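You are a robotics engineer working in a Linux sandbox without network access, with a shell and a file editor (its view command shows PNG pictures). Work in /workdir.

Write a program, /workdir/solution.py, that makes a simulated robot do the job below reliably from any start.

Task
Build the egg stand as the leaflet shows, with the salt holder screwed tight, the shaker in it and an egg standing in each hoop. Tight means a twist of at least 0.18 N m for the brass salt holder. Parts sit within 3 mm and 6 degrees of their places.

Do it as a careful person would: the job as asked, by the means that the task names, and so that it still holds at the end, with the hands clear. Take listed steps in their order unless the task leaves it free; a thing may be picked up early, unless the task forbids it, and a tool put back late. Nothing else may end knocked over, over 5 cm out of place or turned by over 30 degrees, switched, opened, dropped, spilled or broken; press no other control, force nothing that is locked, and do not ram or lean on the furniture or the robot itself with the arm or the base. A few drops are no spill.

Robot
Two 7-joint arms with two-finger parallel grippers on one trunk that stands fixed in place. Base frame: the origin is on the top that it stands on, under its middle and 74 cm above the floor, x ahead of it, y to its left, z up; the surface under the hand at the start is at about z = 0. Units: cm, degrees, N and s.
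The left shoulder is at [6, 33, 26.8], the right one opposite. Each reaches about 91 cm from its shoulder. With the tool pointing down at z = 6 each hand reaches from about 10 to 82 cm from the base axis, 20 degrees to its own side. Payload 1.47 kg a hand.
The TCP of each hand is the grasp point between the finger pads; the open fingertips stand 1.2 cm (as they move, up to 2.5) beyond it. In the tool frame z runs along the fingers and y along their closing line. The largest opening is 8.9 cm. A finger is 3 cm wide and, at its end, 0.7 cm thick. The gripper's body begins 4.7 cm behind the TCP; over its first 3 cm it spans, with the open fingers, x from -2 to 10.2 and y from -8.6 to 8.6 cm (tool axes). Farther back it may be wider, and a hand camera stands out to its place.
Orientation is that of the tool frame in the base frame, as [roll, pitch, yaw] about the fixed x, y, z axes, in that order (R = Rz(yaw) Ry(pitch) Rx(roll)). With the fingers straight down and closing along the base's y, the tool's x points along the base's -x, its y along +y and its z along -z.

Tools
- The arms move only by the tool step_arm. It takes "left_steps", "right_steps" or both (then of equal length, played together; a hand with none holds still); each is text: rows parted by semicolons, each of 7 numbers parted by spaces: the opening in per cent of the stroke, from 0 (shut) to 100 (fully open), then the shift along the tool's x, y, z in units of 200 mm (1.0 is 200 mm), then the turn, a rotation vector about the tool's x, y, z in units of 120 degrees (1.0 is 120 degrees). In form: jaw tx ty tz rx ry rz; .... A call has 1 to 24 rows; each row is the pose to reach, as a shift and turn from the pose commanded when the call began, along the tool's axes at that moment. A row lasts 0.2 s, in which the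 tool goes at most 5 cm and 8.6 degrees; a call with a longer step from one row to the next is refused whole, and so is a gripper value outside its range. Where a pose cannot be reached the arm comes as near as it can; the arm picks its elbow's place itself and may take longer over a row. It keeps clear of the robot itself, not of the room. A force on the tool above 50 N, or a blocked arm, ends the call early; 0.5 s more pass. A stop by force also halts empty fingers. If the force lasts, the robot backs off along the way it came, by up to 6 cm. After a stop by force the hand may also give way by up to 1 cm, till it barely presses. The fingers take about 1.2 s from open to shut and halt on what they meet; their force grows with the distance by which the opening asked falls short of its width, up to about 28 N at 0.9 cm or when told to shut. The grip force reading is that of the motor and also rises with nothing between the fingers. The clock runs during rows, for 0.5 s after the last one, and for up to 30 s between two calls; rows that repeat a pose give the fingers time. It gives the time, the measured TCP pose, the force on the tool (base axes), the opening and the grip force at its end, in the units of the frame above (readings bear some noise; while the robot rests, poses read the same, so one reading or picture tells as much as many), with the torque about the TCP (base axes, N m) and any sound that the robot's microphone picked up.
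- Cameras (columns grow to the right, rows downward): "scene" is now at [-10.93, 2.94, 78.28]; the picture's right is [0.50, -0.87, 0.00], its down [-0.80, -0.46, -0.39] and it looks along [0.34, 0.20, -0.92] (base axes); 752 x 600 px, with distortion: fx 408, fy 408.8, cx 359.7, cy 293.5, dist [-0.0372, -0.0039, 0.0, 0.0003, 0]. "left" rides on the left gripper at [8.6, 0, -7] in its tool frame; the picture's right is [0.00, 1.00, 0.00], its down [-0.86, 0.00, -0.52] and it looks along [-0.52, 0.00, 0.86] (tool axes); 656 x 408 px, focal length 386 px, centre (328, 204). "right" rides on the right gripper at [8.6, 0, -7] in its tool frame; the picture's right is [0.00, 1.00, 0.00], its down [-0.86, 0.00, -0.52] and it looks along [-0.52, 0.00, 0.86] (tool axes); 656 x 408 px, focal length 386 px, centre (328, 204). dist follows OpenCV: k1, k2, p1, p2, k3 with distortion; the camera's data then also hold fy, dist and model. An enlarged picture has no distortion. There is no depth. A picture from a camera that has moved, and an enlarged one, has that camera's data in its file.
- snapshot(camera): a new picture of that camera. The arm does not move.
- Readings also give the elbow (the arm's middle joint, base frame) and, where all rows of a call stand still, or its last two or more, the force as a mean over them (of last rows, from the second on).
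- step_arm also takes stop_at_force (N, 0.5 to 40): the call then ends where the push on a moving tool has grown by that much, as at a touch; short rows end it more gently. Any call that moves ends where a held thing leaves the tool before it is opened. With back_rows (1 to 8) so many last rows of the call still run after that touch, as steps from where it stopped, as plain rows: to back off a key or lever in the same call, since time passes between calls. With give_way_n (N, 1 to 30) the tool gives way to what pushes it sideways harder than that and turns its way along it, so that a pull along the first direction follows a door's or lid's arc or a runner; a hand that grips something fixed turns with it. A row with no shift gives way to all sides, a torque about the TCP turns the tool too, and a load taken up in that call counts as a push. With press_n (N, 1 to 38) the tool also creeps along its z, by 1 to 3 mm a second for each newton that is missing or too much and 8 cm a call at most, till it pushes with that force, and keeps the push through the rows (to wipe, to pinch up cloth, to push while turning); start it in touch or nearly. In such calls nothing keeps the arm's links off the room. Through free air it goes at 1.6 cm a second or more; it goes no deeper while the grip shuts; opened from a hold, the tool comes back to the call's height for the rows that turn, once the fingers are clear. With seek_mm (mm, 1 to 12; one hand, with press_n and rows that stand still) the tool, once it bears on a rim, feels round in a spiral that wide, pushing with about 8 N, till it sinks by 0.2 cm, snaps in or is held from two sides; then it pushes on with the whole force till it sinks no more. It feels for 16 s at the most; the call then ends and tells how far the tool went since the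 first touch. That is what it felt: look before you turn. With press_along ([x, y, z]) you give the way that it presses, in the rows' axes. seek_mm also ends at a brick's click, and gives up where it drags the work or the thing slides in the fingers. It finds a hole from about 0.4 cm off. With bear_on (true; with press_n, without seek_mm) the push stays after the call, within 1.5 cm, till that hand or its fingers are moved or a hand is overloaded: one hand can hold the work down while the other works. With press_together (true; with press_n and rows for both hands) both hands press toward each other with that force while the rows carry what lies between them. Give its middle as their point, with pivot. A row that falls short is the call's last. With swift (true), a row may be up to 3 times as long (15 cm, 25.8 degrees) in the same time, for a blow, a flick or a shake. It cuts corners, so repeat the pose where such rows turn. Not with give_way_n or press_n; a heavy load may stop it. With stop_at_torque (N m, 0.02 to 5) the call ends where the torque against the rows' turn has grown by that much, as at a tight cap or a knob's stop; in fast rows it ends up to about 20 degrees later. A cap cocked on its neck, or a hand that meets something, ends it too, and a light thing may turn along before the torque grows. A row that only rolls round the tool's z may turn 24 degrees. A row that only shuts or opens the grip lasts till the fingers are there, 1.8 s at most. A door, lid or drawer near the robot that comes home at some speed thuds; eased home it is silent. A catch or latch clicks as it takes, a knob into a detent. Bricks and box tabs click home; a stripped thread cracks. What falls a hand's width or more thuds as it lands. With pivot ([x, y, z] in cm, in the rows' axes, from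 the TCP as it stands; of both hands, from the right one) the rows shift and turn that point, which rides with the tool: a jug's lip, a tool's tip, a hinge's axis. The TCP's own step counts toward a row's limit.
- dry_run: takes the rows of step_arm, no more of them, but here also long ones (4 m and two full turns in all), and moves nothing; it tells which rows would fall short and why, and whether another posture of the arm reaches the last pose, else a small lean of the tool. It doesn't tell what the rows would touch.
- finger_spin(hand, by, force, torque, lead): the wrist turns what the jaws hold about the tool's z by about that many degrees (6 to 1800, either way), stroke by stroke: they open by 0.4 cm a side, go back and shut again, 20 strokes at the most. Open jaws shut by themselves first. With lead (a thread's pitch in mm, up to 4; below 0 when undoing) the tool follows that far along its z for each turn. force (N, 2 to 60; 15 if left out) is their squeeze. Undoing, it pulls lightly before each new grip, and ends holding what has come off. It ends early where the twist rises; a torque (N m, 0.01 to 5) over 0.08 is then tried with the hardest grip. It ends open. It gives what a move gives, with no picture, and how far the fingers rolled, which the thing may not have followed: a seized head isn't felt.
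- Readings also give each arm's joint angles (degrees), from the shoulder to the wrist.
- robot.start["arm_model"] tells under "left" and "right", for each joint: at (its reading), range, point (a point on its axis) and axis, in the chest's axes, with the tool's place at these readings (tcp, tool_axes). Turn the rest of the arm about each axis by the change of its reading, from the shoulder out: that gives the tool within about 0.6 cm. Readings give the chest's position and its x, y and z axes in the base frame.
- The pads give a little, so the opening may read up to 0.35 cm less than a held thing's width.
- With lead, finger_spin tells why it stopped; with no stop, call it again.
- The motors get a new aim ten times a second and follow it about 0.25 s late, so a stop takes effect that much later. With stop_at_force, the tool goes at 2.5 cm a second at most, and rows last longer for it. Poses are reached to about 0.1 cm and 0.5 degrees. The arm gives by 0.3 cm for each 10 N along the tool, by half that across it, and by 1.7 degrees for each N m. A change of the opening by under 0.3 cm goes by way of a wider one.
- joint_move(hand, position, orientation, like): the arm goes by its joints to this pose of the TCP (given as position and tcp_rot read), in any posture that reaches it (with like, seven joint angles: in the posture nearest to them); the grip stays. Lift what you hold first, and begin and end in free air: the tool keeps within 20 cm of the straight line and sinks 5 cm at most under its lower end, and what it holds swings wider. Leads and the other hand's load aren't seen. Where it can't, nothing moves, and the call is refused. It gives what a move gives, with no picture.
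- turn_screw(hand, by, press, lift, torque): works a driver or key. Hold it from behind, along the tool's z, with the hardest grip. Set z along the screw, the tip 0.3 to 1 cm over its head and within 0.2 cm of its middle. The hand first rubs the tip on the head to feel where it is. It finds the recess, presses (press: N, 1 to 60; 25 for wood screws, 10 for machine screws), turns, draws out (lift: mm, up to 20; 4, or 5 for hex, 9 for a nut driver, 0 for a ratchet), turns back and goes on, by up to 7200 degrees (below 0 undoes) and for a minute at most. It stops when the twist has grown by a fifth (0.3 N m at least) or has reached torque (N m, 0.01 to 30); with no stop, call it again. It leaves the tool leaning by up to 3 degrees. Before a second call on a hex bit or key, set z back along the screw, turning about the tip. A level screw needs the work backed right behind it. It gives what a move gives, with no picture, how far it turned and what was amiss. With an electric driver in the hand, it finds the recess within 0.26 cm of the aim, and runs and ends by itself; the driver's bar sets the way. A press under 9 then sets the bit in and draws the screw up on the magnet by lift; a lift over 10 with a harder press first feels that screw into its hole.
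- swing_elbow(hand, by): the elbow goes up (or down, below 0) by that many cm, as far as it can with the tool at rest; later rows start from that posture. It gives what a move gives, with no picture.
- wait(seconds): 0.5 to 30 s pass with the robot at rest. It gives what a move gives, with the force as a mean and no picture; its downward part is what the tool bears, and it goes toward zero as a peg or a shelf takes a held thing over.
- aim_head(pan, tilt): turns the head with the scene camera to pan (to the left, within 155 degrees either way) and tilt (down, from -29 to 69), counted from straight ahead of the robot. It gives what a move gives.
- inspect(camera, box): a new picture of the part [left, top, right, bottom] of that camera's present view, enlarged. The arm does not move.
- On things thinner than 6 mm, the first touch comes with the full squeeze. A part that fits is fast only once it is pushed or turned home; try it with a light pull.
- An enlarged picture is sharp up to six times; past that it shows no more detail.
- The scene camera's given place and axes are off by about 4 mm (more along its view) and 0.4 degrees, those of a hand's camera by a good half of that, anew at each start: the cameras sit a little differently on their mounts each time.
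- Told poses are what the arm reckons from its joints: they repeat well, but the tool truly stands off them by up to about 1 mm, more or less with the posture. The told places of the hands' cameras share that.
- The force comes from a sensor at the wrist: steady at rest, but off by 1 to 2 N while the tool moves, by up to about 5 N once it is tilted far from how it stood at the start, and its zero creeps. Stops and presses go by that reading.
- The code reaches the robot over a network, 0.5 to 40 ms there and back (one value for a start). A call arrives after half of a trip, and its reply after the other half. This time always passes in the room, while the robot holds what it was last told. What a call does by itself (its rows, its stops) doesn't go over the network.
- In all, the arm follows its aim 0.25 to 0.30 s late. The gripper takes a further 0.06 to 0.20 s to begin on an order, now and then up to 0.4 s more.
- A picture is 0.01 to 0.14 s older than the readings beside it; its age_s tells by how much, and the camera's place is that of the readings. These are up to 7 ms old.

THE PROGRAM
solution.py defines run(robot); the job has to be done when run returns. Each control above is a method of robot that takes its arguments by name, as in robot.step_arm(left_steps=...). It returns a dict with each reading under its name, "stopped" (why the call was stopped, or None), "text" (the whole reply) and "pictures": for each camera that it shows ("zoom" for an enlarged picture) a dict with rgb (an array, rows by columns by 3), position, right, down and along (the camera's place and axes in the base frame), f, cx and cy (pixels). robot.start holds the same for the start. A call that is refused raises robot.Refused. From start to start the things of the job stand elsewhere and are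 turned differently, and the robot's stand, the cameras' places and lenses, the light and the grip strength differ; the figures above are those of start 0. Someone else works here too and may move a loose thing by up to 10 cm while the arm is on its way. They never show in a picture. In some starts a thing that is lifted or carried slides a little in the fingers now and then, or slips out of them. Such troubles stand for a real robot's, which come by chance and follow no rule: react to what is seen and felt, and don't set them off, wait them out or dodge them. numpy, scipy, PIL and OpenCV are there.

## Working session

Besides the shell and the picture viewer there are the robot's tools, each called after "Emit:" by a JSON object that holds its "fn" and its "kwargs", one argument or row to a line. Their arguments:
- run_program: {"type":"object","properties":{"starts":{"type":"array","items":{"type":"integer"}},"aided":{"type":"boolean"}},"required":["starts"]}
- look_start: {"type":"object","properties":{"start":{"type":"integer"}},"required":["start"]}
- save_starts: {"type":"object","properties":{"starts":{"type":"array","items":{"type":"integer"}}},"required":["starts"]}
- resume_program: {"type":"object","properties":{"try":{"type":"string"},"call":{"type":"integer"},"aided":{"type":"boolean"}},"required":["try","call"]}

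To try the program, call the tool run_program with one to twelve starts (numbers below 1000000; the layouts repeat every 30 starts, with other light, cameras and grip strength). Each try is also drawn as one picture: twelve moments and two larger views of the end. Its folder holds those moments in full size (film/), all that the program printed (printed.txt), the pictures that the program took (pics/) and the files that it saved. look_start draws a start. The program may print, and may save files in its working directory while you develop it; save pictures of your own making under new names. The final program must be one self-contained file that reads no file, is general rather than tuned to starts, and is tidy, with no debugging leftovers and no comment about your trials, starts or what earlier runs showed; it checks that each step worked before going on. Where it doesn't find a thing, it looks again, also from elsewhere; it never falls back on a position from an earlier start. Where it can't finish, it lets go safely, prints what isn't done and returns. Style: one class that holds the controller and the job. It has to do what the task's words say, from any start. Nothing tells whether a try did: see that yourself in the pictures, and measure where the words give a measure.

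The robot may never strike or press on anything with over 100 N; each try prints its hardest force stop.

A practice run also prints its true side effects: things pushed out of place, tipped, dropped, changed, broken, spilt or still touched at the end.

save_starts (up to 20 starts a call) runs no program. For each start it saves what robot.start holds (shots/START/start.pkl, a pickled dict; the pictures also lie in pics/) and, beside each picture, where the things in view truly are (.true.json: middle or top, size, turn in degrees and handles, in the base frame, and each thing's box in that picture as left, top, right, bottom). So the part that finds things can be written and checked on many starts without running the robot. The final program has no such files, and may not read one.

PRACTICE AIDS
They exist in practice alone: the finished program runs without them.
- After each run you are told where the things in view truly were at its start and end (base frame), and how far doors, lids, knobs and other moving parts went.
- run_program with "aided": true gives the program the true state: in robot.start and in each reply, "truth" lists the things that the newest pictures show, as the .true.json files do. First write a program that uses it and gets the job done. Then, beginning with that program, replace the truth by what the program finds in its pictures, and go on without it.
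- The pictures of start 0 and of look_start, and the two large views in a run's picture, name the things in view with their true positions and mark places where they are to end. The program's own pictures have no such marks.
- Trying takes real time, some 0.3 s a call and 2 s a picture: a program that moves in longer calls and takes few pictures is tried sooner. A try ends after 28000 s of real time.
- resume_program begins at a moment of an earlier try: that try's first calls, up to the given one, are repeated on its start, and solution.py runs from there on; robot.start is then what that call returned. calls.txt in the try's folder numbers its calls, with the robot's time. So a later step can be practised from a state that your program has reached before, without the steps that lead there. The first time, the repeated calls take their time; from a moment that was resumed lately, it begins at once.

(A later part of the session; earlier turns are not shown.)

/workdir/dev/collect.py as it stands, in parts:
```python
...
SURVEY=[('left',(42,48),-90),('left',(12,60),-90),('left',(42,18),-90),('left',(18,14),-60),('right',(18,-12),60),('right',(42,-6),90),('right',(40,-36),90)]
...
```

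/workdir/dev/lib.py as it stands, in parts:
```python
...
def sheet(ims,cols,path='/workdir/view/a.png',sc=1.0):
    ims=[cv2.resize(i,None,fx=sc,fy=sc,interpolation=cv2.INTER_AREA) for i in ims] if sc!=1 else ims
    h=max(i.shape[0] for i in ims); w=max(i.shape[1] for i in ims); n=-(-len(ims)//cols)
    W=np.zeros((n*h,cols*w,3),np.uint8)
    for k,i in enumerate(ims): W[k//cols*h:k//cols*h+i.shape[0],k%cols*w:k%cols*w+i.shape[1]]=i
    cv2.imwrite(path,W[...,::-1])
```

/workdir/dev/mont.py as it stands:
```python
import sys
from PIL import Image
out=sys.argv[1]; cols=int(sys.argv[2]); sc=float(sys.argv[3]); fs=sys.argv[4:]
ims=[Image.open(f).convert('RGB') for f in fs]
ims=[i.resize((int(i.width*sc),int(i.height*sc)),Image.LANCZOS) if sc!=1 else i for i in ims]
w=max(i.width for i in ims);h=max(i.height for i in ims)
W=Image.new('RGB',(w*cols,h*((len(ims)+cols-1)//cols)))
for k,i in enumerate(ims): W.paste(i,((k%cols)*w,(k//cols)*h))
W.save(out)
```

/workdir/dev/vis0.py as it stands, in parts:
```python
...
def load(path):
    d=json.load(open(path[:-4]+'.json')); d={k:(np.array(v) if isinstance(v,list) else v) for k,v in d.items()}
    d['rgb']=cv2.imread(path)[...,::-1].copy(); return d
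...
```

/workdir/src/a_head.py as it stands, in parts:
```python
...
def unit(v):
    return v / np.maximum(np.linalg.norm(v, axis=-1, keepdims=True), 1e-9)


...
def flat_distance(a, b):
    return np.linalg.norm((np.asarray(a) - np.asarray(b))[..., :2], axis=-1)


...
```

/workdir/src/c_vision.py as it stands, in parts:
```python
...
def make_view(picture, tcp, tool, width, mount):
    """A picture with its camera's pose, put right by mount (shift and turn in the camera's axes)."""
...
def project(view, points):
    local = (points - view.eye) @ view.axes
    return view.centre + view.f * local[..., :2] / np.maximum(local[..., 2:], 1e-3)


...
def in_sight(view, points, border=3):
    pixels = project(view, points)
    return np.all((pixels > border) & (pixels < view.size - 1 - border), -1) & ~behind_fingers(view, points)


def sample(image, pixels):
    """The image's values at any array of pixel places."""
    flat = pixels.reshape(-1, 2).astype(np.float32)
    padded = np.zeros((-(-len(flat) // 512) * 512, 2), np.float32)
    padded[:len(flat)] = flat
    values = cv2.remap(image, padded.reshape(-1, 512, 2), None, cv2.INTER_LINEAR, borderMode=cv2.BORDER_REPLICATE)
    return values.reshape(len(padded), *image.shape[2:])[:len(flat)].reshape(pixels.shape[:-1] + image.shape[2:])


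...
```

View /workdir/view/a.png

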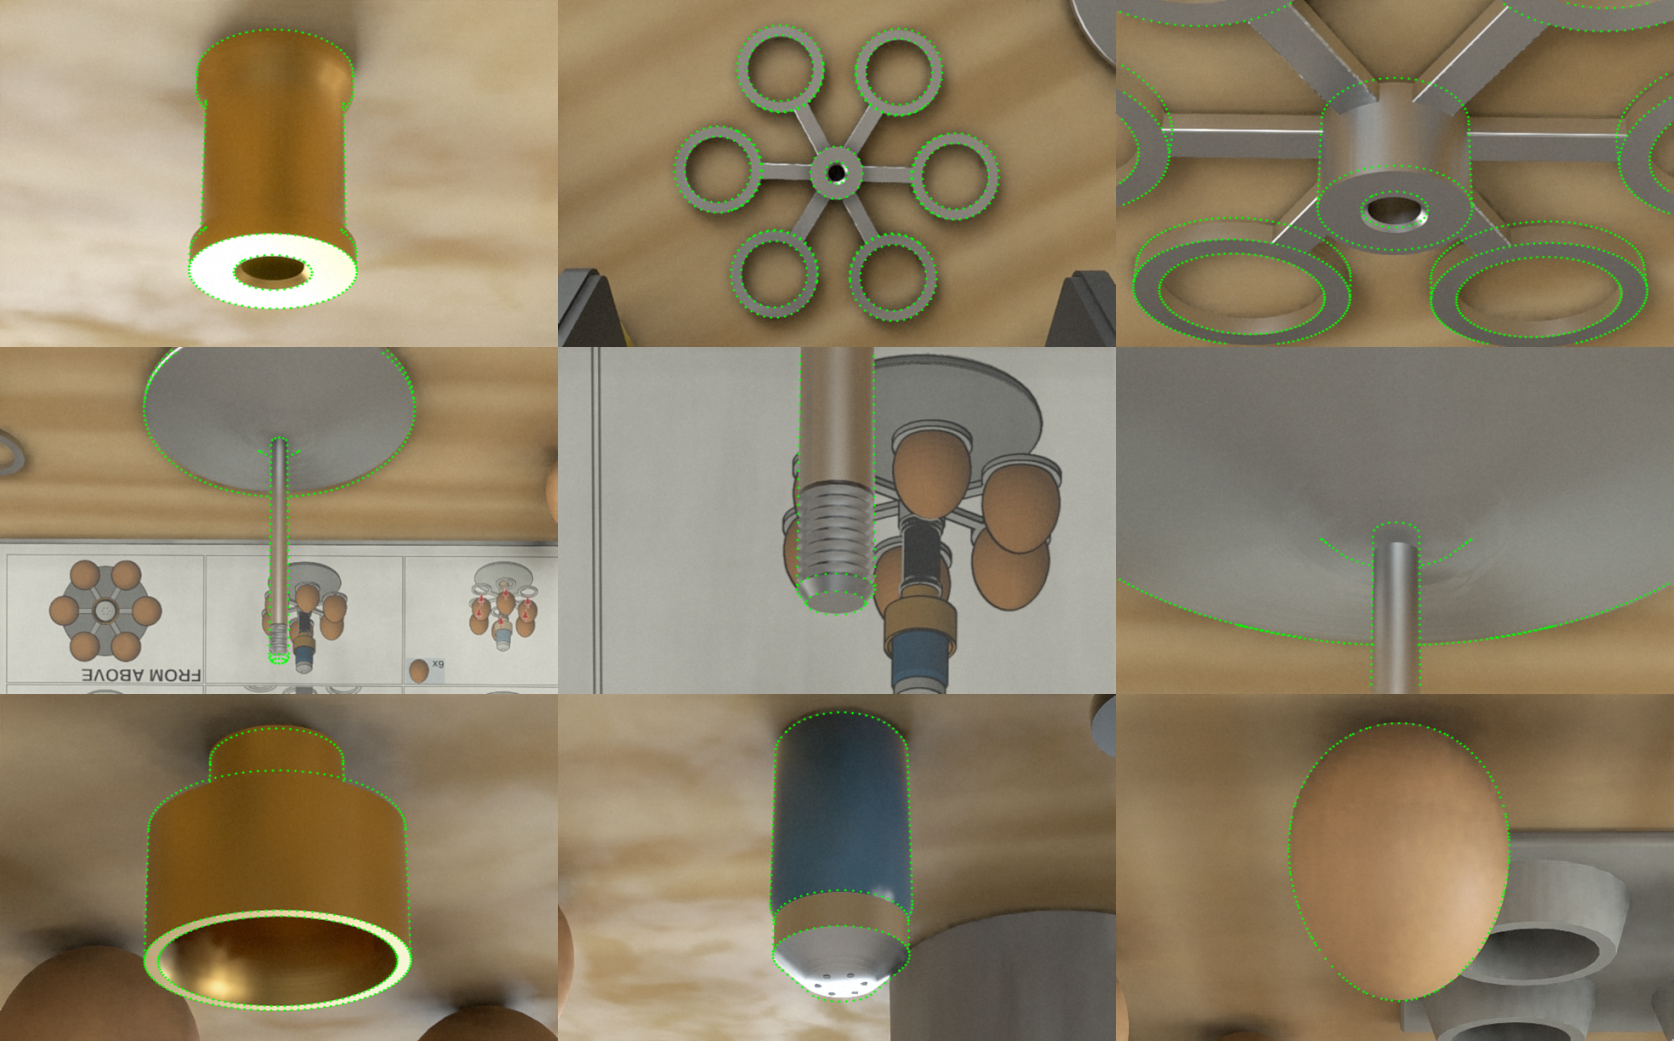

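```bash
cd /workdir
rm -f view/a.png; python3 dev/mont.py view/a.png 3 0.8 $(ls runs/007_start4/pics/*.png | grep -v 000_) runs/007_start17/pics/*zoom.png; ls view
```

```text
a.png
b.png
m0.png
m1.png
m2.png
m3.png
m4.png
```

View /workdir/view/a.png

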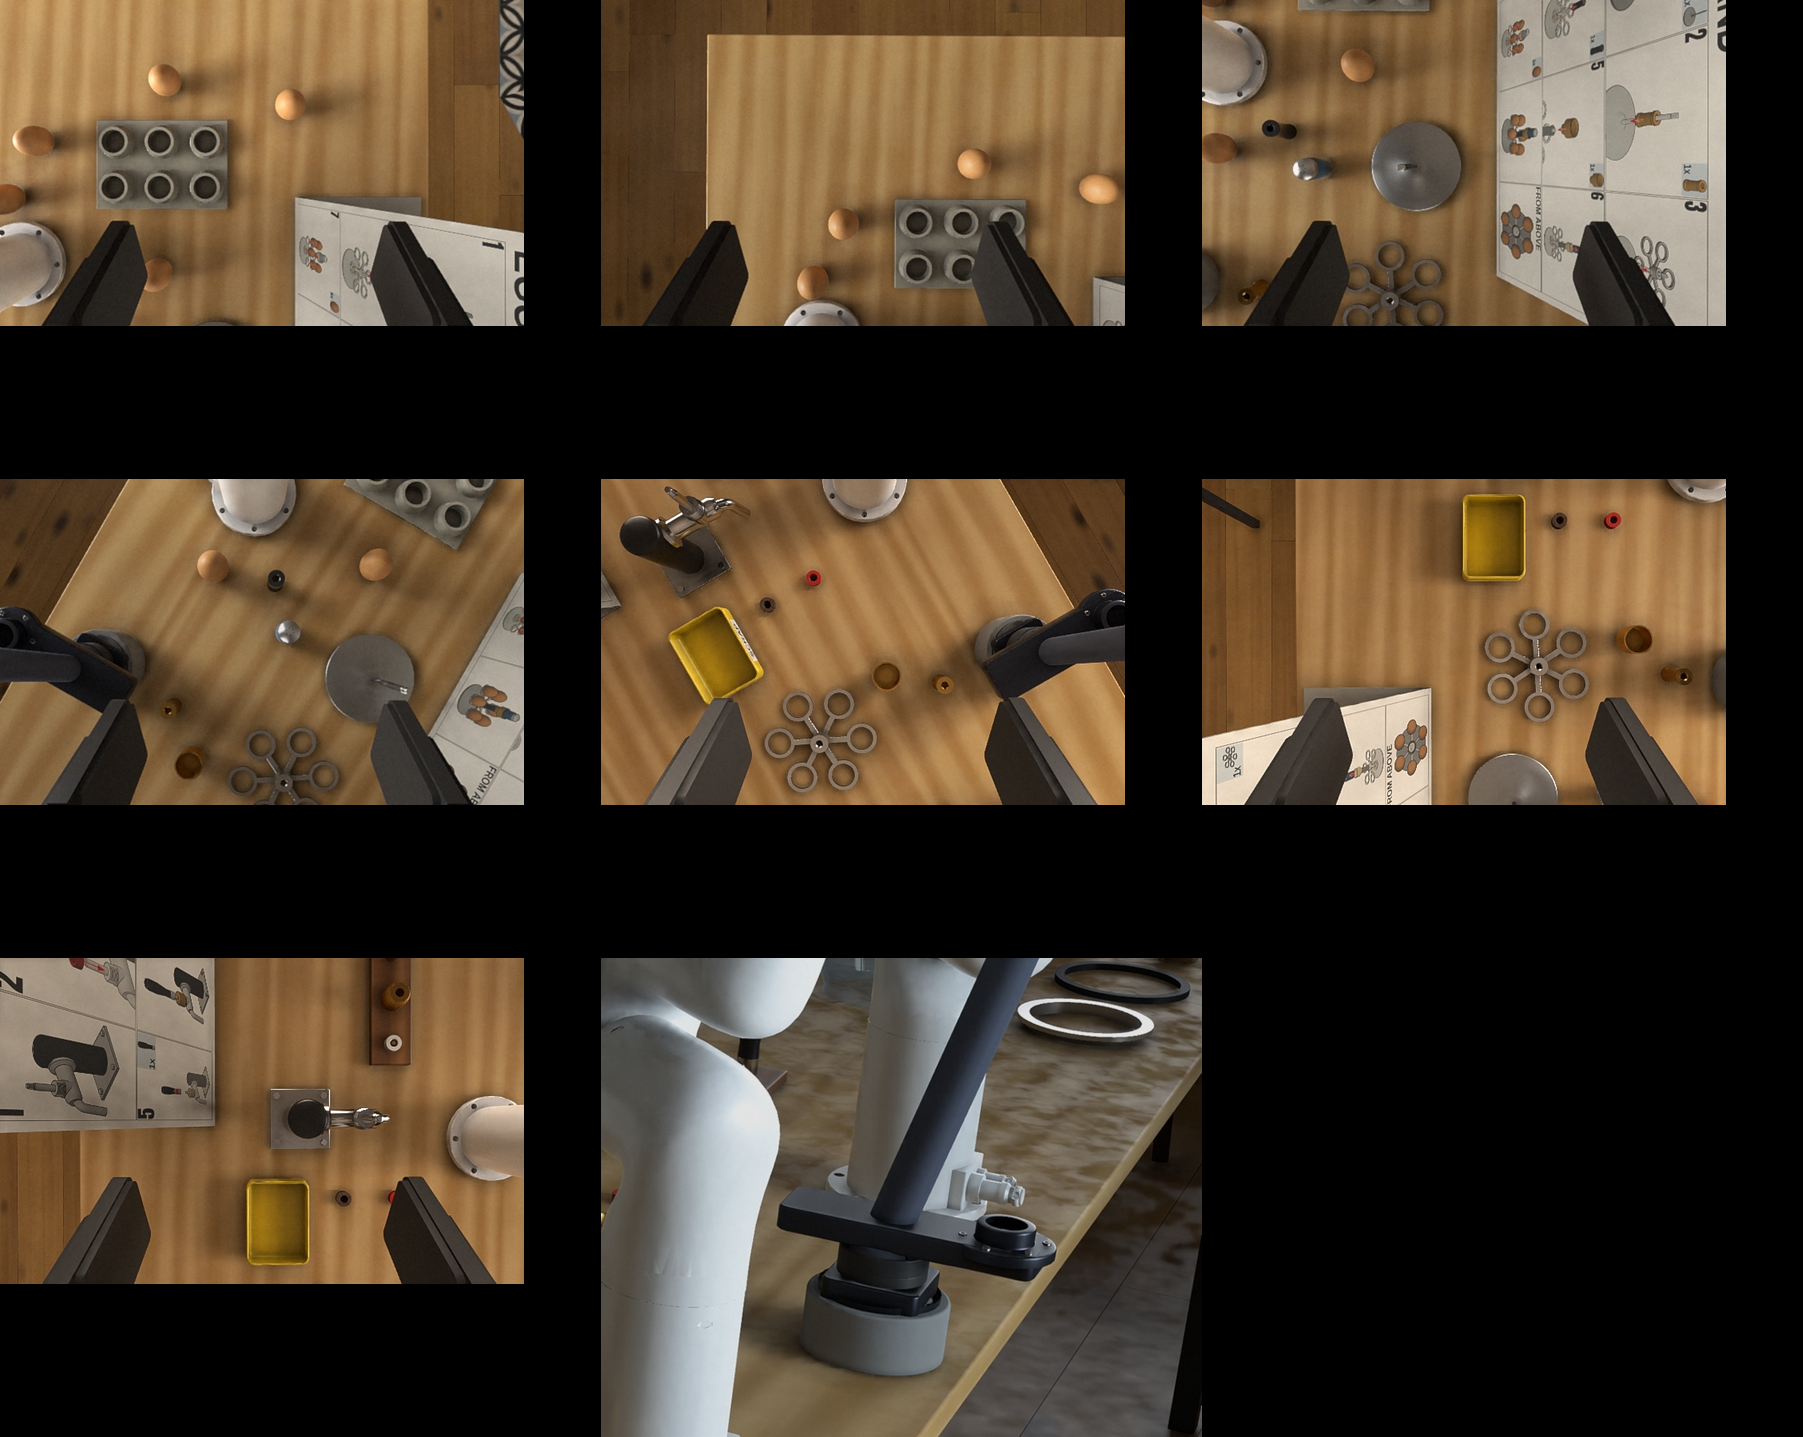

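Emit:
{"fn": "run_program", "kwargs": {
  "starts": [30,31,32,33,35,36,37,38,39,40,41,42],
  "aided": true
}}

```text
start 30: the program ran to its end; ended at 35 s after 18 calls; force stops 0; side effects: none; picture: runs/008_start30/film.png
truly, at the start (base frame, cm): egg stand foot middle [24.3, 9.6, 6.5], turned -88.0 degrees; short brass stem middle [12.3, 9.5, 1.7], turned -12.0 degrees; egg carrier middle [24.4, -9.0, 0.9], turned 178.0 degrees; long black stem middle [6.5, 10.5, 2.3], turned -70.0 degrees; blue salt shaker middle [11.2, -2.1, 3.2], turned -179.0 degrees; boiled egg middle [20.4, 20.8, 2.9], turned 166.0 degrees; boiled egg middle [-1.3, 18.8, 2.9], turned 107.0 degrees; boiled egg middle [10.5, 19.4, 2.9], turned 129.0 degrees; brass salt holder middle [9.8, -12.1, 1.8], turned -61.0 degrees; egg stand leaflet middle [48.7, 18.8, 13.3], turned -91.0 degrees; pulp egg flat middle [22.0, 38.0, 0.9], turned -90.0 degrees
truly, at the end (base frame, cm): egg stand foot middle [24.3, 9.6, 6.5], turned -88.0 degrees; short brass stem middle [12.3, 9.5, 1.7], turned -12.0 degrees; egg carrier middle [24.4, -9.0, 0.9], turned 178.0 degrees; long black stem middle [6.5, 10.5, 2.3], turned -70.0 degrees; blue salt shaker middle [11.2, -2.1, 3.2], turned -179.0 degrees; boiled egg middle [20.4, 20.8, 2.9], turned 166.0 degrees; boiled egg middle [-1.3, 18.8, 2.9], turned 107.0 degrees; boiled egg middle [10.5, 19.4, 2.9], turned 129.0 degrees; brass salt holder middle [9.8, -12.1, 1.8], turned -61.0 degrees; yellow scrap tray middle [33.0, -31.0, 1.3], turned -90.0 degrees; worn brown seal middle [23.0, -34.0, 0.4], turned -90.0 degrees; new red seal middle [15.0, -34.0, 0.4], turned -90.0 degrees

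start 31: the program ran to its end; ended at 35 s after 18 calls; force stops 0; side effects: none; picture: runs/008_start31/film.png
truly, at the start (base frame, cm): egg stand foot middle [28.9, 16.0, 6.5], turned -85.0 degrees; short brass stem middle [15.6, -0.7, 1.7], turned -99.0 degrees; egg carrier middle [37.5, -5.5, 0.9], turned -49.0 degrees; long black stem middle [7.5, -13.0, 2.3], turned -62.0 degrees; boiled egg middle [26.9, 28.6, 2.9], turned 53.0 degrees; boiled egg middle [49.0, 42.9, 2.9], turned -109.0 degrees; boiled egg middle [46.5, 52.6, 2.9], turned 23.0 degrees; boiled egg middle [43.2, 16.8, 2.9], turned 66.0 degrees; boiled egg middle [46.4, 25.4, 2.9], turned -52.0 degrees; brass salt holder middle [14.0, 24.2, 1.8], turned -141.0 degrees; pulp egg flat middle [32.0, 43.0, 0.9], turned -90.0 degrees; egg stand leaflet middle [61.5, 16.2, 13.3], turned -91.0 degrees; yellow scrap tray middle [43.0, -26.0, 1.3], turned -90.0 degrees; worn brown seal middle [33.0, -29.0, 0.4], turned -90.0 degrees
truly, at the end (base frame, cm): egg stand foot middle [28.9, 16.0, 6.5], turned -85.0 degrees; short brass stem middle [15.6, -0.7, 1.7], turned -99.0 degrees; egg carrier middle [37.5, -5.5, 0.9], turned -49.0 degrees; long black stem middle [7.5, -13.0, 2.3], turned -62.0 degrees; boiled egg middle [26.9, 28.6, 2.9], turned 53.0 degrees; boiled egg middle [49.0, 42.9, 2.9], turned -109.0 degrees; boiled egg middle [46.5, 52.6, 2.9], turned 23.0 degrees; boiled egg middle [43.2, 16.8, 2.9], turned 66.0 degrees; boiled egg middle [46.4, 25.4, 2.9], turned -52.0 degrees; brass salt holder middle [14.0, 24.2, 1.8], turned -141.0 degrees; yellow scrap tray middle [43.0, -26.0, 1.3], turned -90.0 degrees; worn brown seal middle [33.0, -29.0, 0.4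], turned -90.0 degrees; new red seal middle [25.0, -29.0, 0.4], turned -90.0 degrees

start 32: the program ran to its end; ended at 35 s after 18 calls; force stops 0; side effects: none; picture: runs/008_start32/film.png
truly, at the start (base frame, cm): egg stand foot middle [35.0, 18.4, 6.5], turned -78.0 degrees; short brass stem middle [48.0, 6.8, 1.7], turned -31.0 degrees; egg carrier middle [28.5, -2.3, 0.9], turned -87.0 degrees; long black stem middle [18.2, -18.8, 2.3], turned 149.0 degrees; blue salt shaker middle [13.3, 7.3, 3.2], turned 174.0 degrees; boiled egg middle [18.4, 31.8, 2.9], turned -156.0 degrees; boiled egg middle [17.0, 18.0, 2.9], turned 64.0 degrees; boiled egg middle [36.2, 31.6, 2.9], turned 100.0 degrees; boiled egg middle [53.0, 45.2, 2.9], turned -150.0 degrees; brass salt holder middle [27.1, -18.7, 1.8], turned -99.0 degrees; pulp egg flat middle [32.0, 43.0, 0.9], turned -90.0 degrees; egg stand leaflet middle [61.9, 17.0, 13.3], turned -90.0 degrees; yellow scrap tray middle [43.0, -26.0, 1.3], turned -90.0 degrees
truly, at the end (base frame, cm): egg stand foot middle [35.0, 18.4, 6.5], turned -78.0 degrees; short brass stem middle [48.0, 6.8, 1.7], turned -31.0 degrees; egg carrier middle [28.5, -2.3, 0.9], turned -87.0 degrees; long black stem middle [18.2, -18.8, 2.3], turned 149.0 degrees; blue salt shaker middle [13.3, 7.3, 3.2], turned 174.0 degrees; boiled egg middle [18.4, 31.8, 2.9], turned -156.0 degrees; boiled egg middle [17.0, 18.0, 2.9], turned 64.0 degrees; boiled egg middle [36.2, 31.6, 2.9], turned 100.0 degrees; boiled egg middle [53.0, 45.2, 2.9], turned -150.0 degrees; brass salt holder middle [27.1, -18.7, 1.8], turned -99.0 degrees; yellow scrap tray middle [43.0, -26.0, 1.3], turned -90.0 degrees;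 worn brown seal middle [33.0, -29.0, 0.4], turned -90.0 degrees; new red seal middle [25.0, -29.0, 0.4], turned -90.0 degrees

start 33: the program ran to its end; ended at 37 s after 18 calls; force stops 0; side effects: none; picture: runs/008_start33/film.png
truly, at the start (base frame, cm): egg stand foot middle [34.8, -2.8, 6.5], turned -90.0 degrees; short brass stem middle [20.9, 7.0, 1.7], turned -11.0 degrees; egg carrier middle [39.3, -21.3, 0.9], turned 94.0 degrees; blue salt shaker middle [29.0, 11.1, 3.2], turned 97.0 degrees; boiled egg middle [9.7, 10.9, 2.9], turned -64.0 degrees; boiled egg middle [14.9, -0.5, 2.9], turned 93.0 degrees; boiled egg middle [38.0, 9.4, 2.9], turned -108.0 degrees; boiled egg middle [15.5, 27.3, 2.9], turned -157.0 degrees; boiled egg middle [45.2, 11.9, 2.9], turned 2.0 degrees; boiled egg middle [46.3, -0.1, 2.9], turned 160.0 degrees; brass salt holder middle [16.4, -12.4, 1.8], turned -59.0 degrees; egg stand leaflet middle [61.6, -5.2, 13.3], turned -90.0 degrees; pulp egg flat middle [32.0, 23.0, 0.9], turned -90.0 degrees; yellow scrap tray middle [43.0, -46.0, 1.3], turned -90.0 degrees
truly, at the end (base frame, cm): egg stand foot middle [34.8, -2.8, 6.5], turned -90.0 degrees; short brass stem middle [20.9, 7.0, 1.7], turned -11.0 degrees; egg carrier middle [39.3, -21.3, 0.9], turned 94.0 degrees; long black stem middle [27.2, -37.6, 2.3], turned -148.0 degrees; blue salt shaker middle [29.0, 11.1, 3.2], turned 97.0 degrees; boiled egg middle [9.7, 10.9, 2.9], turned -64.0 degrees; boiled egg middle [14.9, -0.5, 2.9], turned 93.0 degrees; boiled egg middle [38.0, 9.4, 2.9], turned -108.0 degrees; boiled egg middle [15.5, 27.3, 2.9], turned -157.0 degrees; boiled egg middle [45.2, 11.9, 2.9], turned 2.0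 degrees; boiled egg middle [46.3, -0.1, 2.9], turned 160.0 degrees; brass salt holder middle [16.4, -12.4, 1.8], turned -59.0 degrees; yellow scrap tray middle [43.0, -46.0, 1.3], turned -90.0 degrees; worn brown seal middle [33.0, -49.0, 0.4], turned -90.0 degrees; new red seal middle [25.0, -49.0, 0.4], turned -90.0 degrees; egg stand leaflet middle [61.6, -5.2, 13.3], turned -90.0 degrees

start 35: the program ran to its end; ended at 38 s after 19 calls; force stops 0; side effects: none; picture: runs/008_start35/film.png
truly, at the start (base frame, cm): egg stand foot middle [34.1, -5.7, 6.5], turned 166.0 degrees; short brass stem middle [8.8, -20.9, 1.7], turned -7.0 degrees; egg carrier middle [40.3, -26.0, 0.9], turned 80.0 degrees; blue salt shaker middle [40.3, 11.1, 3.2], turned 62.0 degrees; boiled egg middle [57.8, 40.8, 2.2], turned -52.0 degrees; boiled egg middle [17.0, -4.9, 2.9], turned 155.0 degrees; boiled egg middle [32.6, 34.9, 2.9], turned 0.0 degrees; boiled egg middle [5.0, 16.6, 2.9], turned -164.0 degrees; boiled egg middle [47.4, 4.5, 2.9], turned 131.0 degrees; boiled egg middle [23.2, 10.6, 2.9], turned -19.0 degrees; pulp egg flat middle [33.2, 22.8, 0.9], turned -95.0 degrees; egg stand leaflet middle [61.9, -3.0, 13.3], turned -90.0 degrees; yellow scrap tray middle [43.0, -46.0, 1.3], turned -90.0 degrees
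truly, at the end (base frame, cm): egg stand foot middle [34.1, -5.7, 6.5], turned 166.0 degrees; short brass stem middle [8.8, -20.9, 1.7], turned -7.0 degrees; egg carrier middle [40.3, -26.0, 0.9], turned 80.0 degrees; long black stem middle [17.5, 3.4, 2.3], turned 66.0 degrees; blue salt shaker middle [40.3, 11.1, 3.2], turned 62.0 degrees; boiled egg middle [57.8, 40.8, 2.2], turned -52.0 degrees; boiled egg middle [17.0, -4.9, 2.9], turned 155.0 degrees; boiled egg middle [32.6, 34.9, 2.9], turned 0.0 degrees; boiled egg middle [5.0, 16.6, 2.9], turned -164.0 degrees; boiled egg middle [47.4, 4.5, 2.9], turned 131.0 degrees; boiled egg middle [23.2, 10.6, 2.9], turned -19.0 degrees; brass salt holder middle [24.3, -19.6, 1.8], turned -176.0 degrees; yellow scrap tray middle [43.0, -46.0, 1.3], turned -90.0 degrees; worn brown seal middle [33.0, -49.0, 0.4], turned -90.0 degrees; new red seal middle [25.0, -49.0, 0.4], turned -90.0 degrees

start 36: the program ran to its end; ended at 34 s after 19 calls; force stops 0; side effects: none; picture: runs/008_start36/film.png
truly, at the start (base frame, cm): egg stand foot middle [34.2, 26.6, 6.5], turned -89.0 degrees; short brass stem middle [27.8, -4.2, 1.7], turned -73.0 degrees; egg carrier middle [39.4, 5.5, 0.9], turned 93.0 degrees; long black stem middle [26.4, 8.9, 2.3], turned -105.0 degrees; blue salt shaker middle [50.0, 53.4, 3.2], turned -104.0 degrees; boiled egg middle [23.3, 18.6, 2.9], turned 13.0 degrees; boiled egg middle [17.8, 65.3, 2.9], turned 109.0 degrees; boiled egg middle [46.4, 36.3, 2.9], turned -55.0 degrees; boiled egg middle [34.7, 41.0, 2.9], turned -54.0 degrees; boiled egg middle [33.3, 66.4, 2.9], turned 80.0 degrees; boiled egg middle [16.9, 42.7, 2.9], turned -165.0 degrees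; pulp egg flat middle [32.0, 53.0, 0.9], turned -90.0 degrees; yellow scrap tray middle [43.0, -16.0, 1.3], turned -90.0 degrees; worn brown seal middle [33.0, -19.0, 0.4], turned -90.0 degrees; egg stand leaflet middle [61.9, 27.0, 13.3], turned -90.0 degrees
truly, at the end (base frame, cm): egg stand foot middle [34.2, 26.6, 6.5], turned -89.0 degrees; short brass stem middle [27.8, -4.2, 1.7], turned -73.0 degrees; egg carrier middle [39.4, 5.5, 0.9], turned 93.0 degrees; long black stem middle [26.4, 8.9, 2.3], turned -105.0 degrees; blue salt shaker middle [50.0, 53.4, 3.2], turned -104.0 degrees; boiled egg middle [23.3, 18.6, 2.9], turned 13.0 degrees; boiled egg middle [17.8, 65.3, 2.9], turned 109.0 degrees; boiled egg middle [46.4, 36.3, 2.9], turned -55.0 degrees; boiled egg middle [34.7, 41.0, 2.9], turned -54.0 degrees; boiled egg middle [33.3, 66.4, 2.9], turned 80.0 degrees; boiled egg middle [16.9, 42.7, 2.9], turned -165.0 degrees; brass salt holder middle [15.5, 0.6, 1.8], turned 102.0 degrees; worn brown seal middle [33.0, -19.0, 0.4], turned -90.0 degrees; yellow scrap tray middle [43.0, -16.0, 1.3], turned -90.0 degrees; beer tap leaflet middle [61.9, -51.0, 13.3], turned -90.0 degrees; new red seal middle [25.0, -19.0, 0.4], turned -90.0 degrees

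start 37: the program ran to its end; ended at 36 s after 18 calls; force stops 0; side effects: none; picture: runs/008_start37/film.png
truly, at the start (base frame, cm): egg stand foot middle [31.8, 0.0, 6.5], turned 114.0 degrees; short brass stem middle [26.9, 14.5, 1.7], turned 71.0 degrees; egg carrier middle [31.6, -20.0, 0.9], turned -8.0 degrees; long black stem middle [18.4, -15.8, 2.3], turned -45.0 degrees; blue salt shaker middle [46.0, 4.3, 3.2], turned -62.0 degrees; boiled egg middle [43.5, 20.2, 2.9], turned -33.0 degrees; boiled egg middle [35.7, 34.0, 3.0], turned 4.0 degrees; boiled egg middle [16.4, 32.1, 2.9], turned 33.0 degrees; boiled egg middle [45.7, 43.9, 2.9], turned -91.0 degrees; boiled egg middle [47.8, 31.8, 2.9], turned -76.0 degrees; brass salt holder middle [19.4, 14.9, 1.8], turned -175.0 degrees; yellow scrap tray middle [43.0, -36.0, 1.3], turned -90.0 degrees; worn brown seal middle [33.0, -39.0, 0.4], turned -90.0 degrees; pulp egg flat middle [32.1, 33.1, 0.9], turned -90.0 degrees; new red seal middle [25.0, -39.0, 0.4], turned -90.0 degrees; egg stand leaflet middle [61.9, 7.0, 13.3], turned -90.0 degrees
truly, at the end (base frame, cm): egg stand foot middle [31.8, 0.0, 6.5], turned 114.0 degrees; short brass stem middle [26.9, 14.5, 1.7], turned 71.0 degrees; egg carrier middle [31.6, -20.0, 0.9], turned -8.0 degrees; long black stem middle [18.4, -15.8, 2.3], turned -45.0 degrees; blue salt shaker middle [46.0, 4.3, 3.2], turned -62.0 degrees; boiled egg middle [43.5, 20.2, 2.9], turned -33.0 degrees; boiled egg middle [35.7, 34.0, 3.0], turned 4.0 degrees; boiled egg middle [31.3, 48.4, 2.9], turned 86.0 degrees; boiled egg middle [16.4, 32.1, 2.9], turned 33.0 degrees; boiled egg middle [45.7, 43.9, 2.9], turned -91.0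 degrees; boiled egg middle [47.8, 31.8, 2.9], turned -76.0 degrees; brass salt holder middle [19.4, 14.9, 1.8], turned -175.0 degrees; yellow scrap tray middle [43.0, -36.0, 1.3], turned -90.0 degrees; worn brown seal middle [33.0, -39.0, 0.4], turned -90.0 degrees; new red seal middle [25.0, -39.0, 0.4], turned -90.0 degrees

start 38: the program ran to its end; ended at 36 s after 18 calls; force stops 0; side effects: none; picture: runs/008_start38/film.png
truly, at the start (base frame, cm): egg stand foot middle [37.5, 18.0, 6.5], turned 91.0 degrees; short brass stem middle [23.9, 12.3, 1.7], turned -91.0 degrees; egg carrier middle [34.0, -1.3, 0.9], turned -175.0 degrees; long black stem middle [20.0, 17.2, 2.3], turned -158.0 degrees; blue salt shaker middle [18.7, 33.0, 3.2], turned -147.0 degrees; boiled egg middle [25.7, 28.2, 2.9], turned 136.0 degrees; boiled egg middle [27.7, 37.7, 2.9], turned -133.0 degrees; boiled egg middle [12.4, 11.7, 2.9], turned -177.0 degrees; boiled egg middle [40.4, 47.8, 2.9], turned 73.0 degrees; boiled egg middle [39.4, 30.7, 2.9], turned -142.0 degrees; boiled egg middle [7.8, 57.1, 2.9], turned 98.0 degrees; brass salt holder middle [20.2, -18.4, 1.8], turned -28.0 degrees; egg stand leaflet middle [56.9, 22.0, 13.3], turned -90.0 degrees; pulp egg flat middle [27.0, 48.0, 0.9], turned -90.0 degrees; yellow scrap tray middle [38.0, -21.0, 1.3], turned -90.0 degrees; worn brown seal middle [28.0, -24.0, 0.4], turned -90.0 degrees
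truly, at the end (base frame, cm): egg stand foot middle [37.5, 18.0, 6.5], turned 91.0 degrees; short brass stem middle [23.9, 12.3, 1.7], turned -91.0 degrees; egg carrier middle [34.0, -1.3, 0.9], turned -175.0 degrees; long black stem middle [20.0, 17.2, 2.3], turned -158.0 degrees; blue salt shaker middle [18.7, 33.0, 3.2], turned -147.0 degrees; boiled egg middle [25.7, 28.2, 2.9], turned 136.0 degrees; boiled egg middle [27.7, 37.7, 2.9], turned -133.0 degrees; boiled egg middle [12.4, 11.7, 2.9], turned -177.0 degrees; boiled egg middle [40.4, 47.8, 2.9], turned 73.0 degrees; boiled egg middle [39.4, 30.7, 2.9], turned -142.0 degrees; boiled egg middle [7.8, 57.1, 2.9], turned 98.0 degrees; brass salt holder middle [20.2, -18.4, 1.8], turned -28.0 degrees; yellow scrap tray middle [38.0, -21.0, 1.3], turned -90.0 degrees; worn brown seal middle [28.0, -24.0, 0.4], turned -90.0 degrees; beer tap leaflet middle [56.9, -56.0, 13.3], turned -90.0 degrees; new red seal middle [20.0, -24.0, 0.4], turned -90.0 degrees

start 39: the program ran to its end; ended at 34 s after 19 calls; force stops 0; side effects: none; picture: runs/008_start39/film.png
truly, at the start (base frame, cm): egg stand foot middle [28.8, 13.9, 6.5], turned -18.0 degrees; short brass stem middle [6.9, -3.3, 1.7], turned -9.0 degrees; egg carrier middle [25.4, -16.4, 0.9], turned -90.0 degrees; long black stem middle [27.4, -3.9, 2.3], turned 63.0 degrees; boiled egg middle [25.8, 31.6, 3.2], turned -149.0 degrees; boiled egg middle [1.8, 19.7, 2.9], turned 148.0 degrees; boiled egg middle [27.9, 46.8, 2.9], turned 29.0 degrees; boiled egg middle [41.1, 37.3, 2.9], turned 57.0 degrees; boiled egg middle [9.0, 3.0, 2.9], turned 46.0 degrees; egg stand leaflet middle [49.8, 8.8, 13.3], turned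 -91.0 degrees; pulp egg flat middle [23.1, 31.8, 0.9], turned -95.0 degrees
truly, at the end (base frame, cm): egg stand foot middle [28.8, 13.9, 6.5], turned -18.0 degrees; short brass stem middle [6.9, -3.3, 1.7], turned -9.0 degrees; egg carrier middle [25.4, -16.4, 0.9], turned -90.0 degrees; long black stem middle [27.4, -3.9, 2.3], turned 63.0 degrees; blue salt shaker middle [20.6, 0.7, 3.2], turned 75.0 degrees; boiled egg middle [25.8, 31.6, 3.2], turned -149.0 degrees; boiled egg middle [1.8, 19.7, 2.9], turned 148.0 degrees; boiled egg middle [14.5, 14.3, 2.9], turned 92.0 degrees; boiled egg middle [27.9, 46.8, 2.9], turned 29.0 degrees; boiled egg middle [41.1, 37.3, 2.9], turned 57.0 degrees; boiled egg middle [9.0, 3.0, 2.9], turned 46.0 degrees; brass salt holder middle [7.8, -21.0, 1.8], turned 127.0 degrees; yellow scrap tray middle [33.0, -36.0, 1.3], turned -90.0 degrees; worn brown seal middle [23.0, -39.0, 0.4], turned -90.0 degrees; new red seal middle [15.0, -39.0, 0.4], turned -90.0 degrees

start 40: the program ran to its end; ended at 36 s after 18 calls; force stops 0; side effects: none; picture: runs/008_start40/film.png
truly, at the start (base frame, cm): egg stand foot middle [40.2, 27.3, 6.5], turned 102.0 degrees; short brass stem middle [23.6, 29.9, 1.7], turned -105.0 degrees; egg carrier middle [39.9, 7.2, 0.9], turned -102.0 degrees; long black stem middle [20.9, 22.1, 2.3], turned 148.0 degrees; blue salt shaker middle [21.9, 15.8, 3.2], turned 114.0 degrees; boiled egg middle [34.0, 41.0, 2.9], turned -98.0 degrees; boiled egg middle [27.6, 23.9, 2.9], turned 46.0 degrees; boiled egg middle [49.0, 53.3, 2.9], turned 179.0 degrees; boiled egg middle [33.7, 67.5, 2.9], turned -46.0 degrees; brass salt holder middle [17.8, 2.9, 1.8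], turned 173.0 degrees; beer tap leaflet middle [61.9, -51.0, 13.3], turned -90.0 degrees; yellow scrap tray middle [43.0, -16.0, 1.3], turned -90.0 degrees; worn brown seal middle [33.0, -19.0, 0.4], turned -90.0 degrees; pulp egg flat middle [32.0, 53.0, 0.9], turned -90.0 degrees; peg board middle [26.0, -48.5, 1.0], turned -90.0 degrees; new red seal middle [25.0, -19.0, 0.4], turned -90.0 degrees
truly, at the end (base frame, cm): egg stand foot middle [40.2, 27.3, 6.5], turned 102.0 degrees; short brass stem middle [23.6, 29.9, 1.7], turned -105.0 degrees; egg carrier middle [39.9, 7.2, 0.9], turned -102.0 degrees; long black stem middle [20.9, 22.1, 2.3], turned 148.0 degrees; blue salt shaker middle [21.9, 15.8, 3.2], turned 114.0 degrees; boiled egg middle [34.0, 41.0, 2.9], turned -98.0 degrees; boiled egg middle [27.6, 23.9, 2.9], turned 46.0 degrees; boiled egg middle [16.4, 33.5, 2.9], turned -145.0 degrees; boiled egg middle [49.0, 53.3, 2.9], turned 179.0 degrees; brass salt holder middle [17.8, 2.9, 1.8], turned 173.0 degrees; worn brown seal middle [33.0, -19.0, 0.4], turned -90.0 degrees; yellow scrap tray middle [43.0, -16.0, 1.3], turned -90.0 degrees; beer tap leaflet middle [61.9, -51.0, 13.3], turned -90.0 degrees; new red seal middle [25.0, -19.0, 0.4], turned -90.0 degrees; peg board middle [26.0, -48.5, 1.0], turned -90.0 degrees

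start 41: the program ran to its end; ended at 36 s after 18 calls; force stops 0; side effects: none; picture: runs/008_start41/film.png
truly, at the start (base frame, cm): egg stand foot middle [38.4, 5.2, 6.5], turned -172.0 degrees; short brass stem middle [14.3, -17.9, 1.7], turned 173.0 degrees; egg carrier middle [38.7, -16.4, 0.9], turned 59.0 degrees; long black stem middle [20.2, -2.2, 2.3], turned 26.0 degrees; blue salt shaker middle [14.1, 4.4, 3.2], turned 147.0 degrees; boiled egg middle [46.9, 41.1, 2.9], turned -27.0 degrees; boiled egg middle [9.1, 15.0, 2.9], turned 34.0 degrees; boiled egg middle [16.5, 20.5, 2.9], turned -81.0 degrees; boiled egg middle [42.1, 21.8, 2.9], turned 76.0 degrees; boiled egg middle [51.5, 32.9, 2.9], turned -133.0 degrees; boiled egg middle [31.7, 21.0, 2.9], turned 69.0 degrees; brass salt holder middle [21.8, 13.1, 1.8], turned 121.0 degrees; egg stand leaflet middle [61.9, 7.0, 13.3], turned -90.0 degrees; pulp egg flat middle [32.0, 33.0, 0.9], turned -90.0 degrees
truly, at the end (base frame, cm): egg stand foot middle [38.4, 5.2, 6.5], turned -172.0 degrees; short brass stem middle [14.3, -17.9, 1.7], turned 173.0 degrees; egg carrier middle [38.7, -16.4, 0.9], turned 59.0 degrees; long black stem middle [20.2, -2.2, 2.3], turned 26.0 degrees; blue salt shaker middle [14.1, 4.4, 3.2], turned 147.0 degrees; boiled egg middle [46.9, 41.1, 2.9], turned -27.0 degrees; boiled egg middle [9.1, 15.0, 2.9], turned 34.0 degrees; boiled egg middle [16.5, 20.5, 2.9], turned -81.0 degrees; boiled egg middle [42.1, 21.8, 2.9], turned 76.0 degrees; boiled egg middle [51.5, 32.9, 2.9], turned -133.0 degrees; boiled egg middle [31.7, 21.0, 2.9], turned 69.0 degrees; brass salt holder middle [21.8, 13.1, 1.8], turned 121.0 degrees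; yellow scrap tray middle [43.0, -36.0, 1.3], turned -90.0 degrees; worn brown seal middle [33.0, -39.0, 0.4], turned -90.0 degrees; new red seal middle [25.0, -39.0, 0.4], turned -90.0 degrees

start 42: the program ran to its end; ended at 39 s after 18 calls; force stops 0; side effects: none; picture: runs/008_start42/film.png
truly, at the start (base frame, cm): egg stand foot middle [36.6, -12.0, 6.5], turned -83.0 degrees; short brass stem middle [23.6, -2.9, 1.7], turned 19.0 degrees; egg carrier middle [39.7, -38.9, 0.9], turned -167.0 degrees; long black stem middle [25.7, -11.2, 2.3], turned 161.0 degrees; blue salt shaker middle [29.9, -0.9, 3.2], turned -25.0 degrees; boiled egg middle [51.8, 14.6, 2.9], turned 111.0 degrees; boiled egg middle [33.8, 25.5, 2.9], turned 59.0 degrees; boiled egg middle [7.4, 14.4, 2.9], turned 180.0 degrees; boiled egg middle [24.2, -19.8, 2.9], turned -174.0 degrees; boiled egg middle [44.0, -0.5, 2.9], turned 173.0 degrees; boiled egg middle [13.3, 0.5, 2.9], turned 8.0 degrees; brass salt holder middle [36.7, -24.9, 1.8], turned -165.0 degrees; egg stand leaflet middle [61.9, -13.0, 13.3], turned -90.0 degrees; pulp egg flat middle [32.0, 13.0, 0.9], turned -90.0 degrees; yellow scrap tray middle [43.0, -56.0, 1.3], turned -90.0 degrees
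truly, at the end (base frame, cm): egg stand foot middle [36.6, -12.0, 6.5], turned -83.0 degrees; short brass stem middle [23.6, -2.9, 1.7], turned 19.0 degrees; egg carrier middle [39.7, -38.9, 0.9], turned -167.0 degrees; long black stem middle [25.7, -11.2, 2.3], turned 161.0 degrees; blue salt shaker middle [29.9, -0.9, 3.2], turned -25.0 degrees; boiled egg middle [51.8, 14.6, 2.9], turned 111.0 degrees; boiled egg middle [33.8, 25.5, 2.9], turned 59.0 degrees; boiled egg middle [7.4, 14.4, 2.9], turned 180.0 degrees; boiled egg middle [24.2, -19.8, 2.9], turned -174.0 degrees; boiled egg middle [44.0, -0.5, 2.9], turned 173.0 degrees; boiled egg middle [13.3, 0.5, 2.9], turned 8.0 degrees; brass salt holder middle [36.7, -24.9, 1.8], turned -165.0 degrees; egg stand leaflet middle [61.9, -13.0, 13.3], turned -90.0 degrees; yellow scrap tray middle [43.0, -56.0, 1.3], turned -90.0 degrees
```

```bash
cd /workdir; cat runs/008*/printed.txt | head
cat > dev/t5.py <<'EOF'
exec(open('dev/lib.py').read())
import matplotlib
EOF
python3 -c "import matplotlib; print('mpl')"; python3 -c "import sklearn; print('sk')"
```

```text
Traceback (most recent call last):
  File "<string>", line 1, in <module>
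    import matplotlib; print('mpl')
    ^^^^^^^^^^^^^^^^^
ModuleNotFoundError: No module named 'matplotlib'
Traceback (most recent call last):
  File "<string>", line 1, in <module>
    import sklearn; print('sk')
    ^^^^^^^^^^^^^^
ModuleNotFoundError: No module named 'sklearn'
```

```bash
cd /workdir; cat >> dev/lib.py <<'EOF'
NAMES={'egg stand foot':'foot','short brass stem':'brass stem','egg carrier':'carrier','long black stem':'black stem','brass salt holder':'holder','blue salt shaker':'shaker','boiled egg':'egg'}
def surveys(pat='runs/*/survey.pkl'):
    for f in sorted(glob.glob('/workdir/'+pat)):
        d=pickle.load(open(f,'rb')); s=int(f.split('start')[-1].split('/')[0]); T=[]
        for t in d['truth']:
            if not any(u['name']==t['name'] and flat_distance(u['centre'],t['centre'])<1 for u in T): T.append(t)
        vs=[]
        for v in d['views']:
            w=make_view(v['pic'],np.array(v['tcp']),Rotation.from_euler('xyz',v['rot'],degrees=True).as_matrix(),8.89,np.zeros(6)); w.hand=v['hand']; w.q=v['q']; vs.append(w)
        yield s,vs,T,d
EOF
cat > dev/t5.py <<'EOF'
exec(open('dev/lib.py').read())
from collections import defaultdict
acc=defaultdict(list); tiles=[]
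for s,vs,T,d in surveys():
    line=[]
    for k,v in enumerate(vs):
        L=np.log(cv2.GaussianBlur(v.rgb.astype(np.float32),(0,0),1.0)+4)
        F=np.stack([L[...,0]-L[...,1],L[...,1]-L[...,2],L[...,1]],-1)
        ref=np.median(F[:260,100:550].reshape(-1,3),0)
        if k in (0,5): line.append(ref)
        G=F-ref
        for t in T:
            n=NAMES.get(t['name'],t['name'])
            if 'leaflet' in n: continue
            c=np.array(t['centre'],float)
            if n=='foot': c+=[3.5,0,-5.5]
            if in_sight(v,c,15):
                u=project(v,c); r={'egg':1.5,'holder':1.3,'shaker':1.0}.get(n,0.7)*8.5
                a=np.random.randn(30,2); a=unit(a)*r*np.sqrt(np.random.rand(30,1))
                acc[n].append(sample(G,u+a))
        P=np.stack([np.random.uniform(-5,48,400),np.random.uniform(-50,60,400),np.zeros(400)],1)
        ok=in_sight(v,P)&(flat_distance(P,[6,33,0])>22)&(flat_distance(P,[6,-33,0])>22)&(flat_distance(P,[0,0,0])>12)
        for t in T: ok&=flat_distance(P,t['centre'])>max(t['size'][:2])*0.7+3
        acc['table'].append(sample(G,project(v,P[ok])))
        if k==3: tiles.append(np.clip(np.stack([G[...,0]*600+128,G[...,1]*250+128,G[...,2]*100+160],-1),0,255).astype(np.uint8))
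    print(s,len([t for t in T if t['name'] in NAMES]),*line)
for n,a in acc.items():
    a=np.concatenate(a); print(f'{n:20s}',len(a),*[np.round(np.percentile(a[:,i],[2,10,50,90,98]),2) for i in range(3)])
sheet([np.hstack([t[...,[i]*3] for i in (0,1)]) for t in tiles[:4]],1,sc=0.9)
EOF
rm -f view/a.png; python3 dev/t5.py
```

```text
Traceback (most recent call last):
  File "/workdir/dev/t5.py", line 24, in <module>
    acc['table'].append(sample(G,project(v,P[ok])))
                        ~~~~~~^^^^^^^^^^^^^^^^^^^^
  File "lib_src", line 235, in sample
cv2.error: OpenCV(4.12.0) /io/opencv/modules/imgproc/src/imgwarp.cpp:1703: error: (-215:Assertion failed) !_map1.empty() in function 'remap'
```

```bash
cd /workdir; sed -i 's|padded = np.zeros((-(-len(flat) // 512) \* 512, 2), np.float32)|padded = np.zeros(((len(flat) // 512 + 1) * 512, 2), np.float32)|' src/c_vision.py; python3 dev/t5.py
```

```text
17 12 [0.146 0.361 4.815] [0.165 0.378 4.654]
4 12 [0.256 0.446 4.822] [0.316 0.5   4.712]
30 12 [0.165 0.394 4.866] [0.238 0.464 4.718]
31 12 [0.196 0.417 4.761] [0.181 0.403 4.569]
32 12 [0.208 0.383 4.879] [0.199 0.381 4.754]
33 12 [0.226 0.439 4.604] [0.163 0.359 4.835]
35 12 [0.275 0.494 4.6  ] [0.165 0.357 4.731]
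36 12 [0.187 0.408 4.697] [0.195 0.409 4.384]
37 12 [0.217 0.444 4.585] [0.195 0.444 4.703]
38 12 [0.131 0.35  4.757] [0.17  0.366 4.609]
39 12 [0.202 0.399 4.808] [0.184 0.36  4.626]
40 12 [0.214 0.42  4.785] [0.167 0.42  4.629]
41 12 [0.275 0.448 4.786] [0.234 0.407 4.63 ]
42 12 [0.335 0.511 4.563] [0.226 0.38  4.735]
foot                 1050 [-0.22 -0.19 -0.16 -0.09  0.02] [-0.36 -0.34 -0.31 -0.13 -0.  ] [-0.37 -0.3  -0.14 -0.    0.08]
egg                  5280 [0.01 0.05 0.12 0.19 0.33] [-0.1  -0.03  0.06  0.17  0.39] [-0.55 -0.39 -0.07  0.32  0.44]
pulp egg flat        900 [-0.21 -0.21 -0.19 -0.14  0.19] [-0.34 -0.33 -0.3  -0.26  0.18] [-0.76 -0.49 -0.21 -0.1   0.17]
table                1538 [-0.15 -0.07 -0.01  0.04  0.05] [-0.31 -0.09 -0.01  0.06  0.09] [-0.5  -0.15  0.09  0.28  0.4 ]
brass stem           1110 [0.02 0.08 0.13 0.29 0.44] [0.21 0.3  0.4  0.78 1.05] [-1.53 -1.01 -0.43 -0.16  0.09]
carrier              1260 [-0.21 -0.19 -0.15 -0.06  0.02] [-0.4  -0.37 -0.32 -0.13 -0.01] [-1.49 -0.99 -0.16  0.19  0.34]
shaker               1050 [-0.48 -0.24 -0.17 -0.08 -0.02] [-0.52 -0.41 -0.34 -0.18 -0.05] [-0.67 -0.41 -0.06  0.29  0.63]
holder               1050 [0.11 0.13 0.17 0.27 0.34] [0.37 0.43 0.56 0.85 1.08] [-1.22 -1.01 -0.68 -0.39 -0.28]
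black stem           1020 [-0.22 -0.18 -0.07  0.06  0.21] [-0.41 -0.37 -0.19  0.1   0.38] [-2.07 -1.47 -1.04 -0.62 -0.35]
new red seal         780 [0.55 0.73 0.95 1.18 1.36] [-0.34 -0.31 -0.21 -0.    0.11] [-2.49 -2.21 -1.34 -0.82 -0.65]
worn brown seal      870 [0.01 0.03 0.07 0.21 0.28] [-0.24 -0.21 -0.15  0.03  0.17] [-2.55 -2.23 -1.17 -0.67 -0.53]
yellow scrap tray    870 [-0.02 -0.01  0.    0.02  0.02] [0.83 0.89 1.06 1.29 1.43] [-0.25 -0.19 -0.06  0.05  0.12]
peg board            90 [0.11 0.13 0.19 0.31 0.39] [0.33 0.44 0.62 0.96 1.12] [-1.13 -0.95 -0.52 -0.39 -0.37]
```

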